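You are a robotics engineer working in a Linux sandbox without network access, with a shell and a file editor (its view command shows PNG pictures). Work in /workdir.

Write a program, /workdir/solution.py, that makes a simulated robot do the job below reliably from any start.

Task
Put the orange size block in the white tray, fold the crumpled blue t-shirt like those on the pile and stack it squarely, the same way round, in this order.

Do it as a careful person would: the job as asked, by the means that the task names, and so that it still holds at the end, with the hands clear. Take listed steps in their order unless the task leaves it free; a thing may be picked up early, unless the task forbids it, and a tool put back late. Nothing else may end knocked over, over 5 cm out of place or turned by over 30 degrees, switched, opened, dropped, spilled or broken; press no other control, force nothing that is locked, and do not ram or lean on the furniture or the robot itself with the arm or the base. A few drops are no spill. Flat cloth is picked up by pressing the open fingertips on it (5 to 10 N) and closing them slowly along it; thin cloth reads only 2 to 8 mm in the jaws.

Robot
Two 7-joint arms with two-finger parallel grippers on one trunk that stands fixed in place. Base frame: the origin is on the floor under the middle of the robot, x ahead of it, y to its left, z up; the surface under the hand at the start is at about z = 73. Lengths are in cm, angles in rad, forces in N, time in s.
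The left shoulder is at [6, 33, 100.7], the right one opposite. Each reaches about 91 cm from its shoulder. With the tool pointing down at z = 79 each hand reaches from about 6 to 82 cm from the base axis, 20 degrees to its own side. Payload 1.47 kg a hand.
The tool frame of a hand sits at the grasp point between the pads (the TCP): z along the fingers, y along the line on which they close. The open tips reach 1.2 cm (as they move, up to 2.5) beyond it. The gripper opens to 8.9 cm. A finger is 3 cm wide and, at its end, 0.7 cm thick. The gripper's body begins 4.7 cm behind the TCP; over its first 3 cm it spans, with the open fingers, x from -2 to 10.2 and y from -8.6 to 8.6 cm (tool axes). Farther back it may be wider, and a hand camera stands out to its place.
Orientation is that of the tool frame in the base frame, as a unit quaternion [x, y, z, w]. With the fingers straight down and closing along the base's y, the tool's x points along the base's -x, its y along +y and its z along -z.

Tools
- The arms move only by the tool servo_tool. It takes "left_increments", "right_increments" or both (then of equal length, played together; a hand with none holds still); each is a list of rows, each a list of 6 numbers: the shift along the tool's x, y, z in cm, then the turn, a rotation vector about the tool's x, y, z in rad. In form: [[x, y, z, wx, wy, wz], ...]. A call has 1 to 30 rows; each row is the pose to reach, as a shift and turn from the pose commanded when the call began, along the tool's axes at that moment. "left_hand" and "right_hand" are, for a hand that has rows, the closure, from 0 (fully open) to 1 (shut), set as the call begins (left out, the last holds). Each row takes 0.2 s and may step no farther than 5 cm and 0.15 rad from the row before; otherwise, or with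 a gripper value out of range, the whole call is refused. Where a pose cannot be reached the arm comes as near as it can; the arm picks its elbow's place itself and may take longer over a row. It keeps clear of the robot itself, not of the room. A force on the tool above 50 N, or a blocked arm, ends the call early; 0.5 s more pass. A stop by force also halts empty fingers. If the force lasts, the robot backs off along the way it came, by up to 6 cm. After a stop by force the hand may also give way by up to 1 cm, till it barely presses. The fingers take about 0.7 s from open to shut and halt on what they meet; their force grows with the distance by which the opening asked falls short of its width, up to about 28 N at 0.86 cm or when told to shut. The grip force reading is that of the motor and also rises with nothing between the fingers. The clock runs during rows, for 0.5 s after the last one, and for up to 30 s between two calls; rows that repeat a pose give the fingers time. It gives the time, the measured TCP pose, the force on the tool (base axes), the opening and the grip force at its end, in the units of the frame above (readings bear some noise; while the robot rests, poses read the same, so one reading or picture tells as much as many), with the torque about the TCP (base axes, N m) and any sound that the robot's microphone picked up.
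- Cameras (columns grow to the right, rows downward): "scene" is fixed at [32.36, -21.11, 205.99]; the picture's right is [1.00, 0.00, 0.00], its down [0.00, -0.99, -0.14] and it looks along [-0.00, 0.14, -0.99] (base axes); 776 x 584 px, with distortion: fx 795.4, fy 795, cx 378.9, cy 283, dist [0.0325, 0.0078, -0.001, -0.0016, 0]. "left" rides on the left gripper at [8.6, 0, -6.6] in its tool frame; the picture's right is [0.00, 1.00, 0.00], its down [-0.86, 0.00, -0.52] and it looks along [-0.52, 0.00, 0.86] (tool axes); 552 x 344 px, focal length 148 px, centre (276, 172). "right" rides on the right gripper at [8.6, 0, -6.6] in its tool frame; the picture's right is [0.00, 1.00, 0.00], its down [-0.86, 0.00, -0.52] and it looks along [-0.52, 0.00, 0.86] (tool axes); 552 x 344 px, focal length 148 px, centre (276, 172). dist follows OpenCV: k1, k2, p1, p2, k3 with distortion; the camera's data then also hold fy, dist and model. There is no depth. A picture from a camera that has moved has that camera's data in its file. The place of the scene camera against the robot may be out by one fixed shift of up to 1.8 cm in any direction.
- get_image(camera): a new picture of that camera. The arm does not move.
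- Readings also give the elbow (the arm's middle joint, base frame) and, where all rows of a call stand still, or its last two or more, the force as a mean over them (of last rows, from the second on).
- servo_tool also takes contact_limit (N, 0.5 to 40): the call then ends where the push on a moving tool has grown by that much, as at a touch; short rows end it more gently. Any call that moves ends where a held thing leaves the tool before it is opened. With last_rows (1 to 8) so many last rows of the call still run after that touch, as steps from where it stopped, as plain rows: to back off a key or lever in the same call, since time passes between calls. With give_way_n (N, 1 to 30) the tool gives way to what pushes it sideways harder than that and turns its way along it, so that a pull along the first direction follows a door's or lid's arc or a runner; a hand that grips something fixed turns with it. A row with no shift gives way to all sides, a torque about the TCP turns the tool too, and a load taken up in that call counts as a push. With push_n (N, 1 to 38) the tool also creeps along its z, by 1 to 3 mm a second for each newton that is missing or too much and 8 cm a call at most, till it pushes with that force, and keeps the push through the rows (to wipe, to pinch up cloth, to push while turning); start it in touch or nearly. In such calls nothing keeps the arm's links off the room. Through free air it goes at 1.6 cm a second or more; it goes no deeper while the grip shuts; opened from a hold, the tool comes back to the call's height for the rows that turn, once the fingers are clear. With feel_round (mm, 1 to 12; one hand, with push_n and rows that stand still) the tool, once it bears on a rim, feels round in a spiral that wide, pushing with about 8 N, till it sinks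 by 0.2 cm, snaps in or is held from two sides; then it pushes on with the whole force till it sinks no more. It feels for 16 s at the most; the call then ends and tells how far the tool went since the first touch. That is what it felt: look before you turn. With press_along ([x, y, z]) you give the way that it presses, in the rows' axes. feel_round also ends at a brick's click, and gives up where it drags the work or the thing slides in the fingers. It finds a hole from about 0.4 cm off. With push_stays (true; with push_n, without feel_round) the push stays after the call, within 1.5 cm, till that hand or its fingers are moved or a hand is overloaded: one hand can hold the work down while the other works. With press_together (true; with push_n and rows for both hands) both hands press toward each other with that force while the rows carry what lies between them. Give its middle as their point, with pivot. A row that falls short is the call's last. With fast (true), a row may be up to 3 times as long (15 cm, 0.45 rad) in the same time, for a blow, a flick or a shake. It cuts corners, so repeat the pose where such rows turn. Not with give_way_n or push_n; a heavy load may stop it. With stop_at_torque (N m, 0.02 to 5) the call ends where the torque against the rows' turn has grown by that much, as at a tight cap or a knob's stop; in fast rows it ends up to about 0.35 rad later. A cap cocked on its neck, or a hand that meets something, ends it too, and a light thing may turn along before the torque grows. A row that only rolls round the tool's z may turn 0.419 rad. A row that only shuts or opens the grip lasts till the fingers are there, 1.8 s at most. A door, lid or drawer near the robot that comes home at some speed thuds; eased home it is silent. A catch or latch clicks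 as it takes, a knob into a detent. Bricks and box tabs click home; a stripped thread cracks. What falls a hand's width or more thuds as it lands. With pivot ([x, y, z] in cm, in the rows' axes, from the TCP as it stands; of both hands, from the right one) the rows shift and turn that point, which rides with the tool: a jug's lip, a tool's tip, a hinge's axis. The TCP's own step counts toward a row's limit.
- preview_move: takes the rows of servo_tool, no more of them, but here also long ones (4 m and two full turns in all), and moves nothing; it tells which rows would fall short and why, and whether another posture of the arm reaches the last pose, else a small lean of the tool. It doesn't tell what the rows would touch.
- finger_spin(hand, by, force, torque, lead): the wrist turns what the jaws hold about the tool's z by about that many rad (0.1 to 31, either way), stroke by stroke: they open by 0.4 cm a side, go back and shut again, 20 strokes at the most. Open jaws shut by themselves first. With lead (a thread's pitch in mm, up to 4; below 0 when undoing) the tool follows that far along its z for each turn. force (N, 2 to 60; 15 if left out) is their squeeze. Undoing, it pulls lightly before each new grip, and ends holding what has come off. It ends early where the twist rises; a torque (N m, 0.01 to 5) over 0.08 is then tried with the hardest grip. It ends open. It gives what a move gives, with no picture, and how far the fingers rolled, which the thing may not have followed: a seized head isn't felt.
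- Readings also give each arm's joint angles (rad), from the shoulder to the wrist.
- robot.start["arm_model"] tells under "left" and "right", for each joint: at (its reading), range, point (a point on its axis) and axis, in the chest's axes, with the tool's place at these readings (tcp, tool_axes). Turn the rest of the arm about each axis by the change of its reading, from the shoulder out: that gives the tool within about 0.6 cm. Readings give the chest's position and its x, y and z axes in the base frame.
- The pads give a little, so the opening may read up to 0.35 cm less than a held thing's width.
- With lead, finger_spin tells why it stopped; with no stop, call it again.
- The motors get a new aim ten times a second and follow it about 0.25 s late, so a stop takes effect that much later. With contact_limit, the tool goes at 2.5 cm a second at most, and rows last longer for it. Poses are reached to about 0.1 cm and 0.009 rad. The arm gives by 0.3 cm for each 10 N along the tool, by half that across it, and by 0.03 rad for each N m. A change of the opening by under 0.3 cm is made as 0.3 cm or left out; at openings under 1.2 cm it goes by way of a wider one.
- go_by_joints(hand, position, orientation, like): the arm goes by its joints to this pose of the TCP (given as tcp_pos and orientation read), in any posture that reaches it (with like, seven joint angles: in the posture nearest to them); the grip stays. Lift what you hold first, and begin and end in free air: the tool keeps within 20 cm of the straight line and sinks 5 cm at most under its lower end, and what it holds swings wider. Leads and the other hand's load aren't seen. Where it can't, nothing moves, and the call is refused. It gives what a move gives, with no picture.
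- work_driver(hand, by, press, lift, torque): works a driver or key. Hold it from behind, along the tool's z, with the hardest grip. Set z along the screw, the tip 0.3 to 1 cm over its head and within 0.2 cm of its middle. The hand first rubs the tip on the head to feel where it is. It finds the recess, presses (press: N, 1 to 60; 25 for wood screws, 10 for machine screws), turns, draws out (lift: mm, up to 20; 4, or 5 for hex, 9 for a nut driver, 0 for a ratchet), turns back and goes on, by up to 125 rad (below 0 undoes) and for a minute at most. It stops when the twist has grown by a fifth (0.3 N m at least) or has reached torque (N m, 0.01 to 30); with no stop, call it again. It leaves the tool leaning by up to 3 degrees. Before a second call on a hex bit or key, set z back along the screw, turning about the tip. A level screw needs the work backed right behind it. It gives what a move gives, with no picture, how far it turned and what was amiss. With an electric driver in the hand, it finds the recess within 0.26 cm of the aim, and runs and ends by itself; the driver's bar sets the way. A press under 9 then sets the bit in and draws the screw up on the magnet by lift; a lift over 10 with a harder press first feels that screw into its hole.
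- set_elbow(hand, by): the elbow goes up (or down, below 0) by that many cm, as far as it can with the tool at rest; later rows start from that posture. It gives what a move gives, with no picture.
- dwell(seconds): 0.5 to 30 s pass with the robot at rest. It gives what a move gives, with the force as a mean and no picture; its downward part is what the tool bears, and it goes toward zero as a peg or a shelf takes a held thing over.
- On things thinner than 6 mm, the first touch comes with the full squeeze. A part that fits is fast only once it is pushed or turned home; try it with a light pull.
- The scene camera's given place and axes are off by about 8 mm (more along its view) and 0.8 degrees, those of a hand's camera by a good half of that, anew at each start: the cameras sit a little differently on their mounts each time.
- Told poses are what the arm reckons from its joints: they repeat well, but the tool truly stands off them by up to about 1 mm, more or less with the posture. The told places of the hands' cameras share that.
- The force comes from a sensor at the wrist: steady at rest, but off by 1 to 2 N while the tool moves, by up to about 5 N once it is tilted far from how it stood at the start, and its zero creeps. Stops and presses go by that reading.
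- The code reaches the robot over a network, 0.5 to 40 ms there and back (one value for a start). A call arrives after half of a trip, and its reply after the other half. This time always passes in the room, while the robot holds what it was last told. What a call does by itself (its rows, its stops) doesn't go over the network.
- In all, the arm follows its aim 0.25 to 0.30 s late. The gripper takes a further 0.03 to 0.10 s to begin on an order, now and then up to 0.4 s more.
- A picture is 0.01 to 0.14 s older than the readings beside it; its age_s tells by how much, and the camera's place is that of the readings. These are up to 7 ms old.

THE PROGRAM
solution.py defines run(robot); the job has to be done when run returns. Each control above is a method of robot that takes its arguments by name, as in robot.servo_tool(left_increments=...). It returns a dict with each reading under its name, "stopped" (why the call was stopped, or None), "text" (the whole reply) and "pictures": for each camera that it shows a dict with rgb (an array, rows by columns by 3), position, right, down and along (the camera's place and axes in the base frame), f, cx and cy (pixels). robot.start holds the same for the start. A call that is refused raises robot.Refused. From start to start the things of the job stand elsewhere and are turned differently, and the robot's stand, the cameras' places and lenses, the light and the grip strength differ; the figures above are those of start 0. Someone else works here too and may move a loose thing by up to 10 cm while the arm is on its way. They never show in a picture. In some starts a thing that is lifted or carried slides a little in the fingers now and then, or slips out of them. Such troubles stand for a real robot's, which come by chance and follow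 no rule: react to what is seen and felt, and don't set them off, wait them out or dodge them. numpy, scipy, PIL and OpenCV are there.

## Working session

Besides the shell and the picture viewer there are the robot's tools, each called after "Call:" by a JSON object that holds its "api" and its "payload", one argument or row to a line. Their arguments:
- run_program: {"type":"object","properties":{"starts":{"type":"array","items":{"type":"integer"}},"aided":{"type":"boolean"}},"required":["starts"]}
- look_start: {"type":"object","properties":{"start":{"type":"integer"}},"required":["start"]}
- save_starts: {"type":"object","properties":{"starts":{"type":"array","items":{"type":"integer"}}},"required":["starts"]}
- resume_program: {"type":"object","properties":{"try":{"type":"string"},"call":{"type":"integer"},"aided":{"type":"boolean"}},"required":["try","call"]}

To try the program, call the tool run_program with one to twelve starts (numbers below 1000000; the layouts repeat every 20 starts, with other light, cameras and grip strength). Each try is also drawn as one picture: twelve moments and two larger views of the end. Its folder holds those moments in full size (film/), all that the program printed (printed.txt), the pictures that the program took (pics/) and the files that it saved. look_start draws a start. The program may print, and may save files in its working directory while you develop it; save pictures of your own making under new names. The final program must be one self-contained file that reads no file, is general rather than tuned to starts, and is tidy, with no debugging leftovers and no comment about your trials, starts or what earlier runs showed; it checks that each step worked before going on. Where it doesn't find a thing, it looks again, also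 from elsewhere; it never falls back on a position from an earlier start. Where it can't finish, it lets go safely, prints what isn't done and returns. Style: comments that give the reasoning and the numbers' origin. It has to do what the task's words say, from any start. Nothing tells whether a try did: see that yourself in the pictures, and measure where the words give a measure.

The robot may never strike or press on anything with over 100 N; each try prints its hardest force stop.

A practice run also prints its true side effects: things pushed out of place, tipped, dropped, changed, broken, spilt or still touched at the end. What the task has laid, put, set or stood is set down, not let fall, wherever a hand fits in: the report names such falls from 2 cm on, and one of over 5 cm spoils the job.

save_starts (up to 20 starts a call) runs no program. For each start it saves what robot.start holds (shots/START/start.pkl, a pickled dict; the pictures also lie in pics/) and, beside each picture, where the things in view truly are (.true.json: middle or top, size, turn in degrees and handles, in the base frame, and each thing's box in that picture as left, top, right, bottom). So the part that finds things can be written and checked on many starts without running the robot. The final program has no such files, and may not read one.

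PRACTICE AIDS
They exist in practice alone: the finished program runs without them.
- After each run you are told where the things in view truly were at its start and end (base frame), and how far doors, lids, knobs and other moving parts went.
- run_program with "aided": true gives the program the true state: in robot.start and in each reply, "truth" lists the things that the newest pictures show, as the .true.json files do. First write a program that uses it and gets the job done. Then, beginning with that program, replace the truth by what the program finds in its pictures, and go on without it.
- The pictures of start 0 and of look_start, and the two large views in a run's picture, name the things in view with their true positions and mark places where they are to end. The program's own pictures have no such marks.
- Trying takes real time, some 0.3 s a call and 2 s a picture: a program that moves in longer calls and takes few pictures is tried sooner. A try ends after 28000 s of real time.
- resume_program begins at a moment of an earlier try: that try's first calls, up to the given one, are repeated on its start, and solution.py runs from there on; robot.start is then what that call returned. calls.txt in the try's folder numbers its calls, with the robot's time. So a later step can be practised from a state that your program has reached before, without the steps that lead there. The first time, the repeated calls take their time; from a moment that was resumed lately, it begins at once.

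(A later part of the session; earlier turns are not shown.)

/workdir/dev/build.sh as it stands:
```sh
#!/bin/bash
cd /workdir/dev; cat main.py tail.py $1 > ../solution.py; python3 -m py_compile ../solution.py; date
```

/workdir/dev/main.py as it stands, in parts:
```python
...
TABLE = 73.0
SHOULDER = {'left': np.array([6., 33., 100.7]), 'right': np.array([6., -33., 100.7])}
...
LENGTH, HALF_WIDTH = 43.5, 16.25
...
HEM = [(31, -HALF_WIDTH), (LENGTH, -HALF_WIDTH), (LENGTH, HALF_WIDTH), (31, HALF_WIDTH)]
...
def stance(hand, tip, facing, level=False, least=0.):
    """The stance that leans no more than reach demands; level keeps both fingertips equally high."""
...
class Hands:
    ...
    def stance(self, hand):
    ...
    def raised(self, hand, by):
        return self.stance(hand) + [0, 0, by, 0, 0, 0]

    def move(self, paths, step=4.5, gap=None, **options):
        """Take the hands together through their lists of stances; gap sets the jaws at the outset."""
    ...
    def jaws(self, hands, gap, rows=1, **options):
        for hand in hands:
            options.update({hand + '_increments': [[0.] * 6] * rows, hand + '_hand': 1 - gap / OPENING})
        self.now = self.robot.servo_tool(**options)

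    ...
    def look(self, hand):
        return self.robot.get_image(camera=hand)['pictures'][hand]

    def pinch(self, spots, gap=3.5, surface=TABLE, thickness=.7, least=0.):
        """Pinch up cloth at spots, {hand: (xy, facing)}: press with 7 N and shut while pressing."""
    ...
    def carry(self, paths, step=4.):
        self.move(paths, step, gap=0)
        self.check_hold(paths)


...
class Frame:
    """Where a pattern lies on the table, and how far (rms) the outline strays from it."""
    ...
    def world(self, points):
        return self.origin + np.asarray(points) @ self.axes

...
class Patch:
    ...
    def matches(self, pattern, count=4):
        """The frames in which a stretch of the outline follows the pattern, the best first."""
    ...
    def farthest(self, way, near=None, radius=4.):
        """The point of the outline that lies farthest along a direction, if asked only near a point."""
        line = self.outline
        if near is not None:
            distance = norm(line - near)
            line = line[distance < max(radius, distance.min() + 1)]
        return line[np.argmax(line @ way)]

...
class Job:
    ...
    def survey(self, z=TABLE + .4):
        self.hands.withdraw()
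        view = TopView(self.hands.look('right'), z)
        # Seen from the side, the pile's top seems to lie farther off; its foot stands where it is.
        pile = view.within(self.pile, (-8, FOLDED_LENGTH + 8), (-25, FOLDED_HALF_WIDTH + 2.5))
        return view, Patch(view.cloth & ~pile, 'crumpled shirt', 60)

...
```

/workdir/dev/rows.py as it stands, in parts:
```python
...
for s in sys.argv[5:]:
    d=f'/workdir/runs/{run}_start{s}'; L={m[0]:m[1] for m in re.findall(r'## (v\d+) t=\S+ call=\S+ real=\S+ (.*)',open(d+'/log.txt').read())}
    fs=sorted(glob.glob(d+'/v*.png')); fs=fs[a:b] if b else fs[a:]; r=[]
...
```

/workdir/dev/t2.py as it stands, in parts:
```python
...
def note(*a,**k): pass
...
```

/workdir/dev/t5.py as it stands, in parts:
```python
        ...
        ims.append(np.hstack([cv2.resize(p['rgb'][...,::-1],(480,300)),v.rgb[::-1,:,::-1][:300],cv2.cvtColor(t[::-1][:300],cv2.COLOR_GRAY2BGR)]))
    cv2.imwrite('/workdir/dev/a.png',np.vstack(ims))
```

View /workdir/runs/016_start9/film.png

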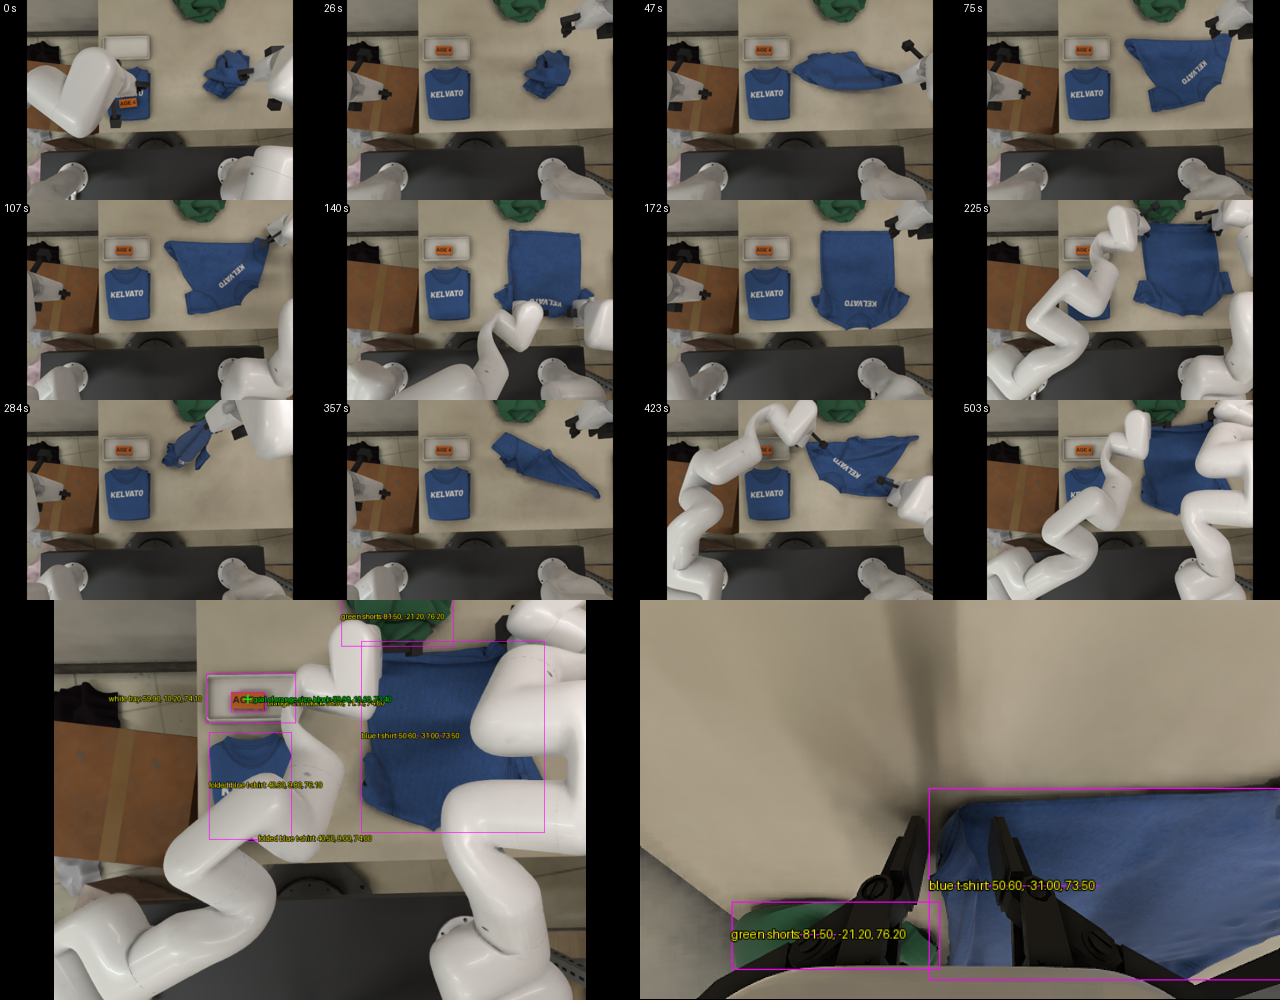

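```bash
cd /workdir; cat > dev/grid.py <<'E'
import sys,glob,cv2,numpy as np,re
# grid.py cols scale dir:tag ...
cols,sc=int(sys.argv[1]),float(sys.argv[2]); r=[]
for a in sys.argv[3:]:
    d,tags=a.split(':'); d=glob.glob(f'/workdir/runs/{d.replace("/","_start")}')[0]
    L={m[0]:m[1] for m in re.findall(r'## (v\d+) t=\S+ call=\S+ real=\S+ (.*)',open(d+'/log.txt').read())}
    for t in tags.split(','):
        for k in (range(int(t.split('-')[0]),int(t.split('-')[1])+1) if '-' in t else [int(t)]):
            f=f'{d}/v{k:02d}.png'; im=cv2.imread(f)
            if im is None: continue
            w=L.get(f'v{k:02d}','').split()
            im=im[20:520,70:520] if w and w[0] in('pile','result') else im[290:790,70:520]
            im=cv2.resize(im,(int(450*sc),int(500*sc)),interpolation=cv2.INTER_AREA)
            cv2.putText(im,f'{a.split(":")[0]}:{k} '+' '.join(w[1:2] if w and w[0]=='spread' else w[:1]),(2,11),0,.42,(0,0,0),1); r.append(im)
while len(r)%cols: r.append(r[0]*0)
cv2.imwrite('/workdir/dev/a.png',np.vstack([np.hstack(r[i:i+cols]) for i in range(0,len(r),cols)]))
E
python3 dev/grid.py 4 .85 016/9:1-6,8,13-16; grep -v truth runs/016_start9/log.txt | sed -n 1,60p | cut -c1-260; grep truth runs/016_start9/log.txt | head -8
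```

```text
  1 169.0 servo n=9 R [36.06, 4.15, 109.71] F=[0.4, 0.4, -0.2] g=3.96 j=[1.0, 0.0, -0.2, 1.7, 0.0, 1.5, 0.9] 
## v00 t=169 call=2 real=744 pile [52.8, 10.1] -178.10 0.53
  3 172.4 servo n=10 R [51.94, -31.02, 112.93] F=[0.3, 0.3, 0.0] g=3.96 j=[0.7, -0.1, -0.7, 1.6, -0.0, 1.6, 0.0] 
##  t=172 call=4 real=749 flat? 0.35 0.15 [23.6, -28.3] [24.3, -28.1] 0.13 -2.08
## v01 t=172 call=4 real=749 spread hem flat hem 0.15 ends 50.2 area 1419 print True
  5 176.9 servo n=15 L [65.99, -14.59, 76.33] F=[0.4, 0.0, 0.5] g=3.48 j=[0.2, 1.3, 0.8, 1.0, -0.8, 0.8, -0.0] R [65.48, -44.28, 76.26] F=[0.2, 0.2, -0.1] g=3.48 j=[0.2, 0.8, -0.4, 1.6, 0.4, 0.9, -2.0] 
  6 178.1 servo n=3 push_n L [66.17, -14.9, 75.94] F=[-0.4, 0.6, 6.1] g=3.52 j=[0.3, 1.3, 0.8, 1.0, -0.8, 0.8, -0.0] R [65.62, -44.33, 75.69] F=[0.3, 0.5, 3.9] g=3.48 j=[0.2, 0.8, -0.4, 1.6, 0.4, 0.8, -2.0] 
  7 179.2 servo n=3 push_n L [66.2, -14.88, 75.94] F=[-0.9, 0.7, 6.8] g=3.52 j=[0.3, 1.3, 0.8, 1.0, -0.8, 0.8, -0.0] R [65.65, -44.34, 75.67] F=[-1.1, 0.9, 7.2] g=3.52 j=[0.2, 0.8, -0.4, 1.6, 0.4, 0.8, -2.0] 
  8 180.5 servo n=2 push_n L [66.15, -15.09, 75.95] F=[-1.0, -1.1, 7.3] g=0.32 j=[0.3, 1.3, 0.8, 1.0, -0.8, 0.8, -0.1] R [65.65, -44.39, 75.69] F=[0.5, -0.4, 5.6] g=0.24 j=[0.2, 0.8, -0.4, 1.6, 0.4, 0.8, -2.0] 
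  9 185.3 servo n=21 L [57.12, -25.76, 121.3] F=[-0.6, 0.4, -0.4] g=0.29 j=[0.3, 0.8, 1.2, 0.9, -1.0, 1.0, -1.9] R [29.57, -26.99, 121.63] F=[1.9, -0.1, -0.8] g=0.24 j=[0.3, -0.6, -0.0, 1.8, -0.0, 1.9, 0.3] 
  10 190.2 servo n=18 L [57.93, -7.28, 76.64] F=[-0.5, 0.0, 0.5] g=0.29 j=[0.1, 1.2, 1.0, 1.3, -0.9, 1.2, -2.1] R [29.24, -7.07, 76.65] F=[0.9, 0.2, -0.4] g=0.24 j=[0.5, 0.0, 0.3, 2.7, -0.0, 0.4, 0.9] 
  11 191.3 servo n=1 L [57.93, -7.28, 76.64] F=[0.0, 0.1, 0.4] g=3.96 j=[0.1, 1.2, 1.0, 1.3, -0.9, 1.2, -2.1] R [29.14, -7.05, 76.67] F=[0.4, -0.1, -0.5] g=3.96 j=[0.5, 0.0, 0.3, 2.7, -0.0, 0.4, 0.9] 
  12 197.0 servo n=25 L [37.96, 27.94, 103.51] F=[-0.3, -0.4, 0.4] g=3.96 j=[-2.1, 0.7, 2.5, 2.3, -0.4, 1.4, 0.4] R [52.02, -31.05, 112.98] F=[0.2, 0.2, -0.2] g=3.96 j=[0.3, -0.0, -0.2, 1.6, -0.0, 1.6, 0.0] 
## v02 t=197 call=13 real=888 swap [29.2, -7.1] [57.9, -7.3]
  14 200.6 servo n=11 L [30.95, -6.14, 76.28] F=[0.2, -0.1, 0.6] g=3.48 j=[-1.7, -0.4, 2.7, 2.3, 0.3, 0.6, 0.7] R [59.15, -6.63, 76.13] F=[0.3, 0.1, -0.3] g=3.44 j=[0.5, 0.7, -0.0, 1.7, 0.0, 0.8, 0.5] 
  15 201.7 servo n=3 push_n L [30.97, -6.18, 75.69] F=[-0.9, 0.5, 4.3] g=3.48 j=[-1.7, -0.4, 2.7, 2.3, 0.4, 0.5, 0.7] R [59.28, -6.59, 75.67] F=[-1.3, -0.3, 6.9] g=3.48 j=[0.5, 0.7, -0.0, 1.7, 0.0, 0.8, 0.5] 
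  16 202.9 servo n=3 push_n L [31.0, -6.22, 75.66] F=[-1.4, 0.4, 6.4] g=3.52 j=[-1.7, -0.4, 2.7, 2.3, 0.4, 0.5, 0.7] R [59.28, -6.59, 75.67] F=[-1.4, -0.4, 7.6] g=3.48 j=[0.5, 0.7, -0.0, 1.7, 0.0, 0.8, 0.5] 
  17 205.0 servo n=2 push_n L [31.07, -6.31, 75.71] F=[-0.3, -0.3, 7.9] g=0.32 j=[-1.7, -0.4, 2.7, 2.3, 0.4, 0.5, 0.7] R [59.33, -6.57, 75.7] F=[0.0, 0.2, 6.6] g=0.4 j=[0.5, 0.7, -0.0, 1.7, 0.0, 0.8, 0.5] 
  18 209.3 servo n=18 L [43.7, -12.36, 121.85] F=[-0.4, -0.1, 1.0] g=0.32 j=[-1.9, -0.4, 2.5, 1.0, 0.2, 1.6, -0.8] R [44.1, -41.04, 121.64] F=[0.5, 0.4, -0.4] g=0.4 j=[0.2, -0.2, -0.3, 1.5, -0.1, 1.8, 1.4] 
  19 214.7 servo n=24 L [67.38, -15.34, 76.88] F=[-0.1, -0.2, 0.7] g=0.32 j=[-2.2, -1.2, 2.7, 1.0, 0.6, 0.7, -1.2] R [67.91, -44.24, 76.64] F=[-0.2, 0.2, -0.3] g=0.4 j=[0.1, 0.8, -0.3, 1.5, 0.3, 0.9, 1.2] 
  20 215.8 servo n=1 L [67.32, -15.33, 76.9] F=[0.2, 0.1, 0.8] g=4.0 j=[-2.2, -1.2, 2.7, 1.0, 0.6, 0.7, -1.2] R [67.89, -44.13, 76.64] F=[0.3, 0.2, -0.2] g=4.0 j=[0.1, 0.8, -0.3, 1.5, 0.3, 0.9, 1.2] 
  21 220.1 servo n=15 L [38.02, 28.13, 103.31] F=[0.0, -0.2, 0.7] g=4.0 j=[-2.1, 0.7, 2.5, 2.3, -0.4, 1.4, 0.4] R [51.91, -31.26, 112.91] F=[0.5, 0.4, -0.5] g=4.0 j=[0.2, -0.0, -0.2, 1.6, -0.0, 1.6, 0.0] 
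##  t=220 call=22 real=1022 flat? 0.52 0.47 [29.2, -32.4] [27.5, -28.0] 0.13 -3.56
## v03 t=220 call=22 real=1022 spread hem  hem 0.47 ends 50.1 area 1351 print False
  23 224.6 servo n=15 L [69.2, -14.76, 76.63] F=[0.0, -0.1, 0.6] g=3.52 j=[-2.3, -1.2, 2.6, 1.0, 1.0, 0.7, -0.9] R [68.14, -44.56, 76.34] F=[0.3, 0.1, 0.0] g=3.48 j=[-0.1, 0.8, -0.1, 1.5, 0.1, 0.9, -1.8] 
  24 225.7 servo n=3 push_n L [69.5, -15.14, 76.08] F=[-0.4, 0.6, 3.0] g=3.52 j=[-2.3, -1.2, 2.6, 0.9, 1.0, 0.7, -0.9] R [68.19, -44.57, 75.67] F=[-0.2, 0.3, 3.9] g=3.52 j=[-0.1, 0.8, -0.1, 1.5, 0.1, 0.9, -1.8] 
  25 226.8 servo n=3 push_n L [69.61, -15.27, 76.05] F=[-1.2, 0.9, 5.7] g=3.52 j=[-2.3, -1.3, 2.6, 0.9, 1.0, 0.7, -0.9] R [68.21, -44.57, 75.66] F=[-0.6, 0.5, 6.8] g=3.52 j=[-0.1, 0.8, -0.1, 1.5, 0.1, 0.9, -1.8] 
  26 228.4 servo n=2 push_n L [69.63, -15.47, 76.08] F=[-1.7, 0.2, 6.7] g=0.36 j=[-2.3, -1.3, 2.6, 0.9, 1.0, 0.7, -0.9] R [68.25, -44.57, 75.69] F=[-1.3, -0.1, 6.8] g=0.36 j=[-0.1, 0.8, -0.1, 1.5, 0.1, 0.9, -1.8] 
  27 232.8 servo n=15 L [43.74, -12.28, 121.62] F=[0.4, -0.8, 0.2] g=0.36 j=[-1.7, -0.4, 2.2, 1.0, 0.4, 1.6, -0.9] R [43.85, -41.4, 121.43] F=[0.1, 1.1, -0.7] g=0.32 j=[-0.1, -0.2, -0.1, 1.5, -0.0, 1.8, -1.8] 
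  28 239.0 servo n=24 L [67.33, -14.97, 77.04] F=[0.0, -0.5, 0.5] g=0.36 j=[-2.2, -1.2, 2.5, 1.0, 0.8, 0.8, -1.2] R [68.01, -44.37, 76.78] F=[0.0, 1.3, -0.3] g=0.32 j=[-0.1, 0.8, -0.2, 1.5, 0.2, 0.9, -1.8] 
  29 240.2 servo n=1 L [67.35, -14.94, 77.06] F=[0.2, 0.0, 1.0] g=3.96 j=[-2.2, -1.2, 2.5, 1.0, 0.8, 0.8, -1.2] R [68.02, -44.37, 76.8] F=[-0.1, 0.2, -0.1] g=4.04 j=[-0.1, 0.8, -0.2, 1.5, 0.2, 0.9, -1.8] 
  30 244.5 servo n=15 L [37.87, 27.97, 103.29] F=[0.0, -0.1, 0.8] g=3.96 j=[-0.8, -0.7, 0.7, 2.3, 0.4, 1.4, -0.4] R [51.99, -30.94, 112.77] F=[0.2, 0.1, 0.3] g=4.04 j=[0.3, -0.0, -0.2, 1.6, -0.0, 1.6, 0.0] 
##  t=244 call=31 real=1167 flat? 0.27 0.44 [29.7, -32.3] [28.0, -29.2] 2.28 -0.69
## v04 t=244 call=31 real=1167 spread hem  hem 0.44 ends 49.2 area 1353 print False
  32 249.1 servo n=15 L [69.12, -13.86, 76.54] F=[0.6, 0.2, 0.6] g=3.44 j=[-2.2, -1.2, 2.5, 1.0, 1.0, 0.8, -0.9] R [69.36, -43.84, 76.4] F=[0.3, 0.2, -0.5] g=3.52 j=[-0.1, 0.8, -0.2, 1.4, 0.1, 0.9, -1.8] 
  33 250.2 servo n=3 push_n L [69.34, -14.23, 76.05] F=[-0.2, 0.3, 4.3] g=3.48 j=[-2.2, -1.3, 2.5, 0.9, 1.0, 0.8, -0.8] R [69.33, -43.83, 75.69] F=[0.0, 0.0, 2.7] g=3.55 j=[-0.1, 0.8, -0.2, 1.4, 0.1, 0.9, -1.8] 
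  34 251.4 servo n=3 push_n L [69.39, -14.3, 76.05] F=[-0.7, 0.5, 6.2] g=3.48 j=[-2.3, -1.3, 2.5, 0.9, 1.0, 0.8, -0.8] R [69.36, -43.82, 75.65] F=[-1.1, 0.8, 6.9] g=3.6 j=[-0.1, 0.9, -0.2, 1.4, 0.1, 0.9, -1.8] 
  35 252.7 servo n=2 push_n L [69.38, -14.46, 76.05] F=[-1.5, 0.2, 8.1] g=0.36 j=[-2.2, -1.3, 2.5, 0.9, 1.0, 0.8, -0.8] R [69.37, -43.78, 75.68] F=[-1.3, 0.6, 5.9] g=0.32 j=[-0.1, 0.9, -0.2, 1.4, 0.1, 0.9, -1.8] 
  36 256.3 servo n=15 L [43.84, -11.92, 121.63] F=[0.5, -2.1, 0.3] g=0.36 j=[-1.7, -0.4, 2.2, 1.0, 0.4, 1.6, -0.9] R [43.99, -41.76, 121.47] F=[0.3, 1.5, -1.2] g=0.32 j=[-0.0, -0.2, -0.2, 1.5, -0.0, 1.8, -1.8] 
  37 262.4 servo n=24 L [67.23, -14.9, 77.11] F=[0.2, -1.4, 0.5] g=0.36 j=[-2.1, -1.2, 2.5, 1.0, 0.8, 0.8, -1.3] R [68.18, -44.77, 76.86] F=[0.3, 1.4, 0.1] g=0.32 j=[-0.0, 0.8, -0.2, 1.5, 0.2, 0.9, -1.9] 
  38 263.7 servo n=1 L [67.24, -14.9, 77.11] F=[0.1, -0.2, 0.3] g=3.96 j=[-2.1, -1.2, 2.5, 1.0, 0.8, 0.8, -1.3] R [68.18, -44.76, 76.87] F=[0.5, 0.0, 0.2] g=4.04 j=[-0.0, 0.8, -0.2, 1.5, 0.2, 0.9, -1.9] 
  39 267.6 servo n=15 L [37.91, 28.07, 103.26] F=[0.5, -0.5, 0.2] g=3.96 j=[-0.8, -0.8, 0.7, 2.3, 0.5, 1.5, -0.5] R [51.91, -30.93, 112.89] F=[0.7, 0.4, -0.2] g=4.0 j=[0.3, -0.0, -0.3, 1.6, -0.0, 1.6, 0.0] 
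##  t=268 call=40 real=1426 flat? 0.25 0.53 [30.4, -32.3] [28.3, -29.2] 1.79 -1.91
## v05 t=268 call=40 real=1426 spread streak  hem 0.53 ends 48.8 area 1353 print False
  41 272.2 servo n=20 R [70.68, -15.0, 76.98] F=[0.6, 0.3, 1.1] g=4.0 j=[0.5, 1.0, -0.4, 1.2, 0.4, 1.0, 2.4] 
  42 273.4 servo n=3 push_n R [70.62, -14.95, 76.05] F=[0.0, 0.4, 1.6] g=4.0 j=[0.5, 1.0, -0.4, 1.2, 0.4, 1.0, 2.4] 
  43 274.5 servo n=3 push_n R [70.63, -14.98, 75.85] F=[0.0, -0.1, 4.9] g=4.04 j=[0.5, 1.0, -0.4, 1.2, 0.4, 1.0, 2.4] 
  44 275.7 servo n=3 push_n R [70.69, -14.97, 75.77] F=[-0.2, -0.4, 6.2] g=4.04 j=[0.5, 1.0, -0.4, 1.2, 0.4, 1.0, 2.4] 
  45 277.0 servo n=2 push_n R [70.65, -14.91, 75.7] F=[-0.7, 0.7, 7.1] g=0.36 j=[0.5, 1.0, -0.4, 1.2, 0.4, 1.0, 2.4] 
  46 284.3 servo n=30 R [53.0, -19.1, 114.56] F=[0.1, 0.3, -0.3] g=0.36 j=[0.4, -0.1, -0.1, 1.6, 0.0, 1.4, -0.1] 
  47 287.6 servo n=13 R [37.16, -53.19, 78.01] F=[0.2, 0.4, 0.1] g=0.36 j=[-0.0, 0.1, -0.6, 2.6, 0.1, 0.5, -1.0] 
  48 288.7 servo n=1 R [37.18, -53.19, 78.02] F=[0.4, 0.2, 0.2] g=3.96 j=[-0.0, 0.1, -0.6, 2.6, 0.1, 0.5, -1.0] 
  49 292.2 servo n=11 R [52.08, -31.18, 113.03] F=[0.4, -0.3, -0.2] g=3.96 j=[0.2, -0.0, -0.2, 1.6, -0.0, 1.6, -0.0] 
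##  t=292 call=50 real=1579 flat? 1.12 1.15 [47.8, -21.4] [85.7, -40.5] 161.44 160.13
## v06 t=292 call=50 real=1579 spread stretch  hem 1.15 ends 50.7 area 457 print False
  51 297.8 servo n=20 L [61.27, -10.64, 78.74] F=[0.6, 0.0, 0.0] g=3.44 j=[0.2, 1.7, 1.1, 0.3, 0.3, 1.5, -1.9] R [38.2, -54.78, 76.21] F=[-0.2, 0.1, -0.2] g=3.48 j=[0.0, 0.2, -0.6, 2.5, 0.3, 0.4, -1.9] 
##  t=298 call=51 real=1593 SETBACK the left arm fell short
  52 298.7 servo n=1 L [61.27, -10.64, 78.73] F=[0.4, 0.3, 0.0] g=3.96 j=[0.2, 1.7, 1.1, 0.4, 0.3, 1.5, -1.9] R [38.2, -54.78, 76.21] F=[-0.1, 0.1, -0.2] g=3.96 j=[0.0, 0.2, -0.6, 2.5, 0.3, 0.4, -1.9] 
  53 303.3 servo n=20 L [37.93, 27.99, 103.64] F=[0.4, -0.3, 0.3] g=3.96 j=[-0.7, -0.7, 0.6, 2.3, 0.4, 1.4, -0.4] R [51.85, -31.05, 113.05] F=[0.3, -0.3, -0.4] g=3.96 j=[0.2, -0.0, -0.2, 1.6, -0.0, 1.6, 0.0] 
  54 304.0 go_by n=0 L [38.03, 27.99, 103.5] F=[0.9, -0.7, 0.4] g=3.96 j=[-0.7, -0.7, 0.6, 2.3, 0.4, 1.4, -0.4] 
    truth {'own_corners': [[66.7, -44.6, 73.2], [67.5, -15.2, 74.4], [37.4, -9.9, 73.1], [37.1, -48.1, 73.1]], 'neck': [24.8, -28.0, 73.2], 'lies_open': 0.91, 'top_z': 76.3}
    truth {'own_corners': [[66.7, -44.6, 73.2], [67.5, -15.2, 74.4], [37.4, -9.9, 73.1], [37.1, -48.1, 73.1]], 'neck': [24.8, -28.0, 73.2], 'lies_open': 0.91, 'top_z': 76.3}
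    truth {'own_corners': [[30.1, -5.3, 73.9], [56.8, -5.1, 74.9], [64.6, -26.3, 73.1], [29.0, -28.0, 73.1]], 'neck': [49.3, -25.9, 73.2], 'lies_open': 0.6, 'top_z': 77.1}
    truth {'own_corners': [[69.0, -14.9, 75.4], [69.2, -41.5, 74.9], [38.4, -51.5, 73.8], [36.4, -10.4, 74.3]], 'neck': [30.0, -33.7, 73.2], 'lies_open': 0.88, 'top_z': 76.2}
    truth {'own_corners': [[69.3, -13.8, 75.3], [70.7, -40.6, 74.9], [45.3, -50.1, 73.1], [37.2, -9.4, 74.2]], 'neck': [30.8, -33.0, 73.2], 'lies_open': 0.88, 'top_z': 76.5}
    truth {'own_corners': [[70.5, -14.4, 75.3], [70.5, -41.5, 75.2], [45.9, -47.9, 73.1], [39.2, -8.6, 74.8]], 'neck': [31.5, -32.8, 73.2], 'lies_open': 0.88, 'top_z': 76.7}
    truth {'own_corners': [[37.8, -55.7, 73.8], [55.7, -33.0, 74.4], [60.6, -12.6, 73.4], [46.2, -33.7, 73.1]], 'neck': [50.6, -14.4, 73.2], 'lies_open': 0.33, 'top_z': 78.5}
    truth {'own_corners': [[38.0, -55.8, 73.5], [55.7, -33.0, 74.4], [60.6, -12.6, 73.4], [46.2, -33.7, 73.1]], 'neck': [50.6, -14.4, 73.2], 'lies_open': 0.33, 'top_z': 78.5}
```

View /workdir/dev/a.png

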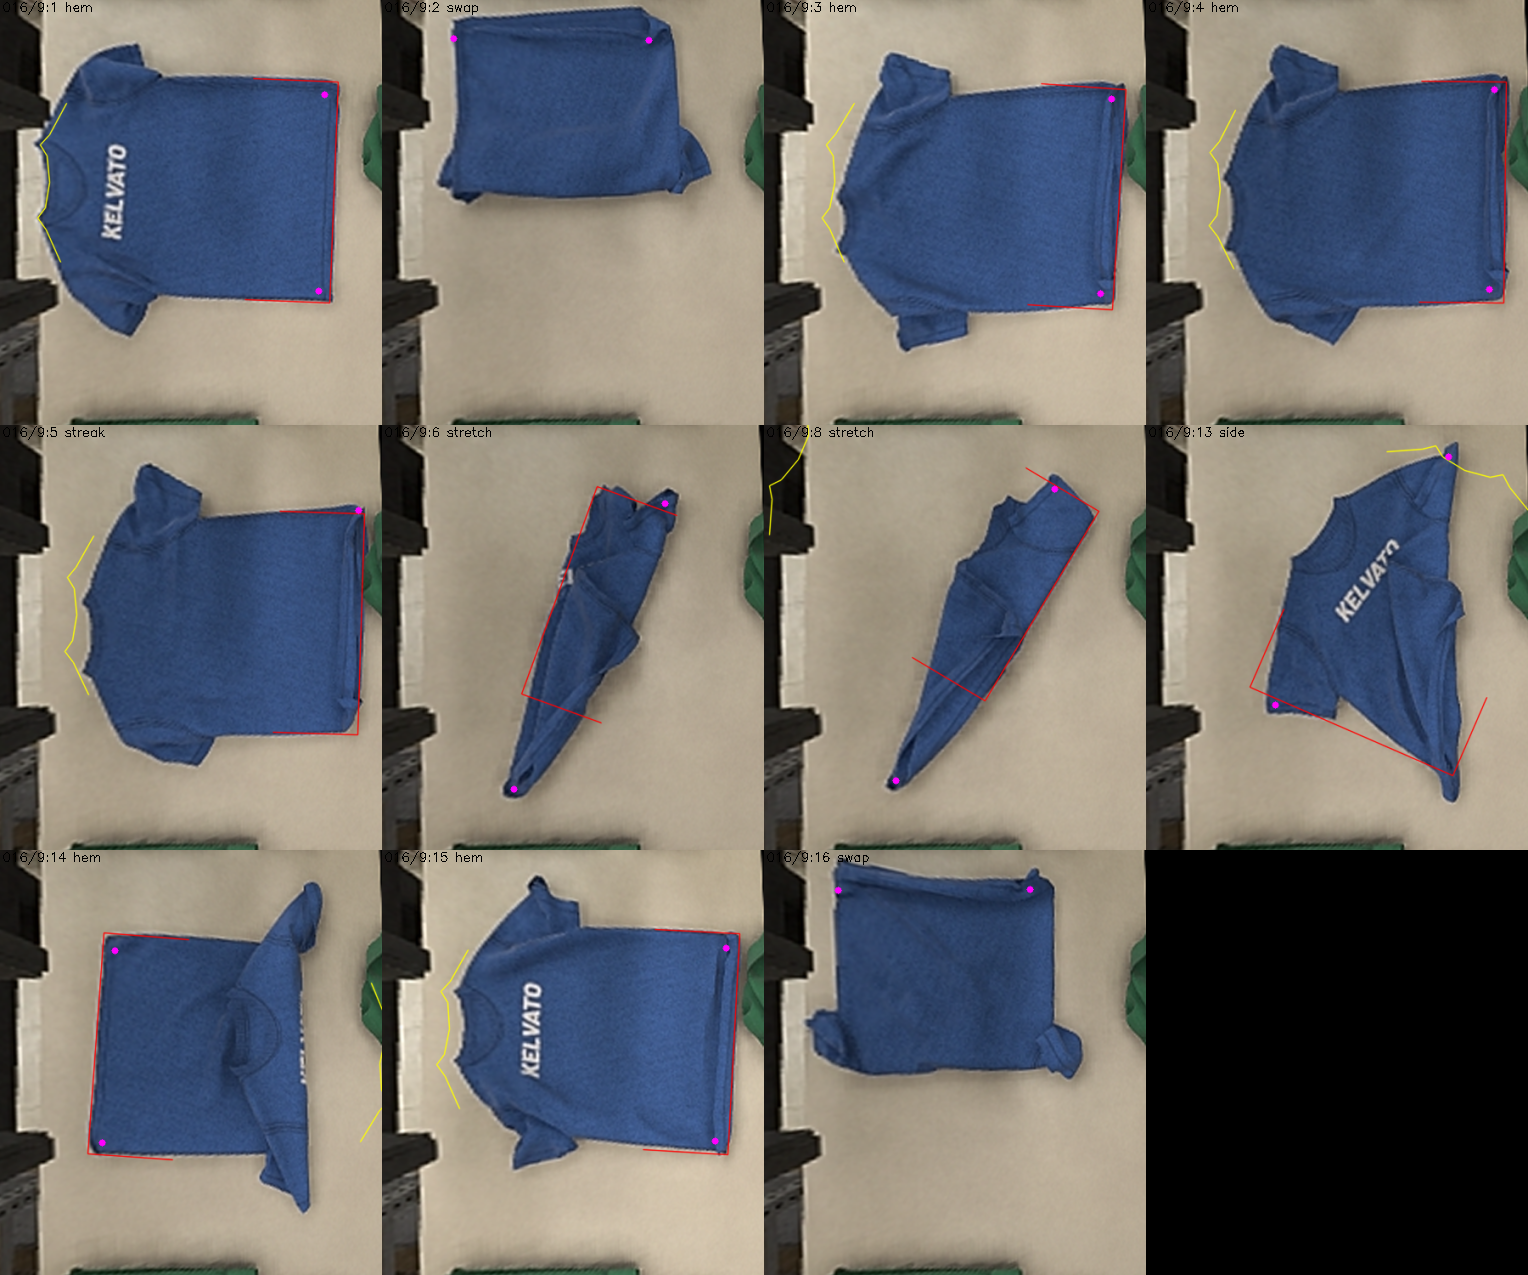

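```bash
cd /workdir; cat > dev/e7.py <<'E'
def _entry(robot):
    job = Job(robot); h = job.hands; job.pile = Frame([52.8, 10.1], -178.1)
    variant = 'along' if robot.start.get('truth') else 'sweep'
    view, shirt = job.survey(); hem = shirt.matches(HEM)[0]
    corners = [shirt.farthest(hem.axes.T @ (1, side), hem.world([LENGTH, side * HALF_WIDTH])) for side in (1, -1)]
    if variant == 'along':
        spots = [c - hem.axes.T @ (1.1, side * 3.2) for c, side in zip(corners, (1, -1))]; facings = (-15, 0)
    else:
        spots = [c - hem.axes.T @ (2.1, side * 2.2) for c, side in zip(corners, (1, -1))]; facings = (-55, -90)
    note(variant, view=view, marks=spots)
    h.pinch(dict(zip(SHOULDER, zip(spots, facings))))
    shift = np.array([-30., 0])
    paths = {}
    for hand, spot in zip(SHOULDER, spots):
        here = h.stance(hand)
        paths[hand] = [np.array([*(spot + f * shift), TABLE + height, *here[3:]])
                       for f, height in ((.1, 5), (.3, 10), (.5, 12), (.7, 9.5), (.9, 4.5), (1, 1.8))]
    h.carry(paths, 3)
    for hand in SHOULDER: h.look(hand)
    h.jaws(SHOULDER, 3.5)
    if variant == 'sweep':
        h.move({hand: [h.raised(hand, -.9), h.raised(hand, -.9) + [-7, 0, 0, 0, 0, 0]] for hand in SHOULDER}, 1.5)
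    view, shirt = job.survey(); note('after', view=view)
E
bash dev/build.sh e7.py
```

```text
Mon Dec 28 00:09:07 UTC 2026
```

Call:
{"api": "resume_program", "payload": {
  "try": "015_start9",
  "call": 69,
  "aided": true
}}

```text
start 9: the program ran to its end; ended at 185 s after 11 calls; force stops 0; side effects: none; picture: runs/017_start9/film.png
truly, at the start (base frame, cm): orange size block middle [35.9, 9.2, 78.6], turned -85.0 degrees; team tee tray top [60.3, 10.2, 73.4], turned -90.0 degrees; blue t-shirt middle [47.7, -33.7, 76.2], its own corners (two of the hem, then the upper outer ends) [[56.2, -32.3, 73.2], [48.5, -34.2, 73.1], [42.9, -23.9, 73.1], [53.4, -41.1, 73.1]], the middle of its top edge [38.7, -31.0, 73.2], 20% lying open; folded blue t-shirt middle [40.6, 9.8, 76.1], turned -88.0 degrees; folded blue t-shirt middle [40.5, 9.0, 74.0], turned -90.0 degrees; white tray middle [60.3, 10.2, 74.1], turned -90.0 degrees
truly, at the end (base frame, cm): orange size block middle [58.9, 11.1, 74.8], turned -92.0 degrees; team tee tray top [59.9, 10.2, 73.4], turned -90.0 degrees; blue t-shirt middle [37.8, -28.9, 73.7], its own corners (two of the hem, then the upper outer ends) [[37.3, -41.9, 74.7], [38.0, -15.7, 74.8], [38.5, -9.8, 73.1], [36.6, -48.2, 73.1]], the middle of its top edge [24.9, -27.4, 73.2], 52% lying open; folded blue t-shirt middle [40.6, 9.8, 76.1], turned -88.0 degrees; folded blue t-shirt middle [40.5, 9.0, 74.0], turned -90.0 degrees; white tray middle [59.9, 10.2, 74.1], turned -90.0 degrees
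```

Call:
{"api": "resume_program", "payload": {
  "try": "015_start9",
  "call": 69,
  "aided": false
}}

```text
start 9: the program ran to its end; ended at 185 s after 11 calls; force stops 0; side effects: none; picture: runs/018_start9/film.png
truly, at the start (base frame, cm): orange size block middle [35.9, 9.2, 78.6], turned -85.0 degrees; team tee tray top [60.3, 10.2, 73.4], turned -90.0 degrees; blue t-shirt middle [47.7, -33.7, 76.2], its own corners (two of the hem, then the upper outer ends) [[56.2, -32.3, 73.2], [48.5, -34.2, 73.1], [42.9, -23.9, 73.1], [53.4, -41.1, 73.1]], the middle of its top edge [38.7, -31.0, 73.2], 20% lying open; folded blue t-shirt middle [40.6, 9.8, 76.1], turned -88.0 degrees; folded blue t-shirt middle [40.5, 9.0, 74.0], turned -90.0 degrees; white tray middle [60.3, 10.2, 74.1], turned -90.0 degrees
truly, at the end (base frame, cm): orange size block middle [58.9, 11.1, 74.8], turned -92.0 degrees; team tee tray top [59.9, 10.2, 73.4], turned -90.0 degrees; blue t-shirt middle [31.4, -28.6, 73.6], its own corners (two of the hem, then the upper outer ends) [[28.9, -43.8, 74.9], [30.3, -15.2, 75.4], [32.0, -9.2, 73.2], [31.2, -48.3, 73.1]], the middle of its top edge [22.6, -27.8, 68.4], 47% lying open; folded blue t-shirt middle [40.6, 9.8, 76.1], turned -88.0 degrees; folded blue t-shirt middle [40.5, 9.0, 74.0], turned -90.0 degrees; white tray middle [59.9, 10.2, 74.1], turned -90.0 degrees
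```

```bash
cd /workdir; for r in 017 018; do cut -c1-250 runs/${r}_start9/log.txt | sed 's/ j=\[[^]]*\]//g'; ls -la --time-style=full-iso runs/${r}_start9/log.txt; done; python3 dev/grid.py 4 .9 017/9:0,1 018/9:0,1
```

```text
    truth {'own_corners': [[66.7, -44.6, 73.2], [67.5, -15.2, 74.4], [37.4, -9.9, 73.1], [37.1, -48.1, 73.1]], 'neck': [24.8, -28.0, 73.2], 'lies_open': 0.91, 'top_z': 76.3}
## v00 t=0 call=1 real=1 along
  2 171.1 servo n=15 L [65.79, -17.15, 76.43] F=[-0.1, -0.4, 0.3] g=3.48 R [65.72, -42.41, 76.15] F=[0.4, 0.1, -0.2] g=3.48 
  3 172.3 servo n=3 push_n L [66.07, -17.23, 76.09] F=[-0.7, 0.2, 3.8] g=3.52 R [65.78, -42.43, 75.73] F=[-1.4, -0.5, 7.4] g=3.48 
  4 173.4 servo n=3 push_n L [66.21, -17.33, 76.07] F=[-0.8, 0.2, 5.8] g=3.52 R [65.78, -42.43, 75.72] F=[-1.5, -0.5, 7.2] g=3.48 
  5 175.6 servo n=2 push_n L [66.24, -17.69, 76.08] F=[-1.5, -1.7, 7.7] g=0.36 R [65.88, -42.15, 75.72] F=[-1.3, 3.3, 8.8] g=0.4 
  6 179.3 servo n=16 L [35.82, -17.01, 76.7] F=[0.2, -5.7, 1.5] g=0.36 R [35.77, -42.34, 76.89] F=[0.8, 5.9, 0.9] g=0.4 
  9 180.9 servo n=1 L [35.81, -16.97, 76.75] F=[0.2, -0.4, 0.8] g=3.44 R [35.75, -42.37, 76.91] F=[0.0, 0.1, 0.2] g=3.52 
  10 184.9 servo n=13 L [37.83, 27.93, 103.52] F=[0.2, 0.1, 0.7] g=3.44 R [52.09, -31.03, 112.88] F=[0.3, 0.4, -0.2] g=3.52 
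    truth {'own_corners': [[37.3, -41.9, 74.7], [38.0, -15.7, 74.8], [38.5, -9.8, 73.1], [36.6, -48.2, 73.1]], 'neck': [24.9, -27.4, 73.2], 'lies_open': 0.52, 'top_z': 76.0}
## v01 t=185 call=11 real=123 after
END t=185 real=123
-rw-r--r-- 1 agent agent 1885 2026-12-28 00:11:56.269454775 +0000 runs/017_start9/log.txt
## v00 t=0 call=1 real=1 sweep
  2 171.2 servo n=15 L [65.39, -15.68, 76.44] F=[0.1, -0.2, 0.4] g=3.48 R [64.69, -43.31, 76.21] F=[-0.1, 0.1, -0.4] g=3.48 
  3 172.3 servo n=3 push_n L [65.66, -15.97, 76.03] F=[-1.0, 0.8, 5.0] g=3.52 R [64.76, -43.35, 75.69] F=[-0.5, 0.5, 7.2] g=3.52 
  4 173.6 servo n=2 push_n L [65.74, -15.97, 76.05] F=[-0.4, 0.8, 6.7] g=0.29 R [64.86, -43.39, 75.78] F=[0.6, 0.0, 7.0] g=0.36 
  5 178.2 servo n=16 L [35.15, -15.7, 76.63] F=[0.7, -0.8, 1.6] g=0.29 R [34.74, -43.34, 77.04] F=[0.4, 1.1, 1.2] g=0.32 
  8 179.1 servo n=1 L [35.12, -15.67, 76.59] F=[0.1, -0.3, 0.5] g=3.48 R [34.73, -43.35, 76.92] F=[-0.2, 0.1, 0.3] g=3.52 
  9 180.9 servo n=6 L [28.43, -15.77, 76.12] F=[1.9, -0.2, 6.4] g=3.52 R [27.73, -43.27, 76.07] F=[0.1, 0.3, 1.3] g=3.52 
  10 184.5 servo n=14 L [38.0, 28.07, 103.07] F=[0.1, 0.2, 0.7] g=3.48 R [52.19, -31.09, 112.94] F=[0.4, 0.6, -0.3] g=3.52 
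## v01 t=184 call=11 real=139 after
END t=184 real=139
-rw-r--r-- 1 agent agent 1516 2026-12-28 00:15:15.489173261 +0000 runs/018_start9/log.txt
```

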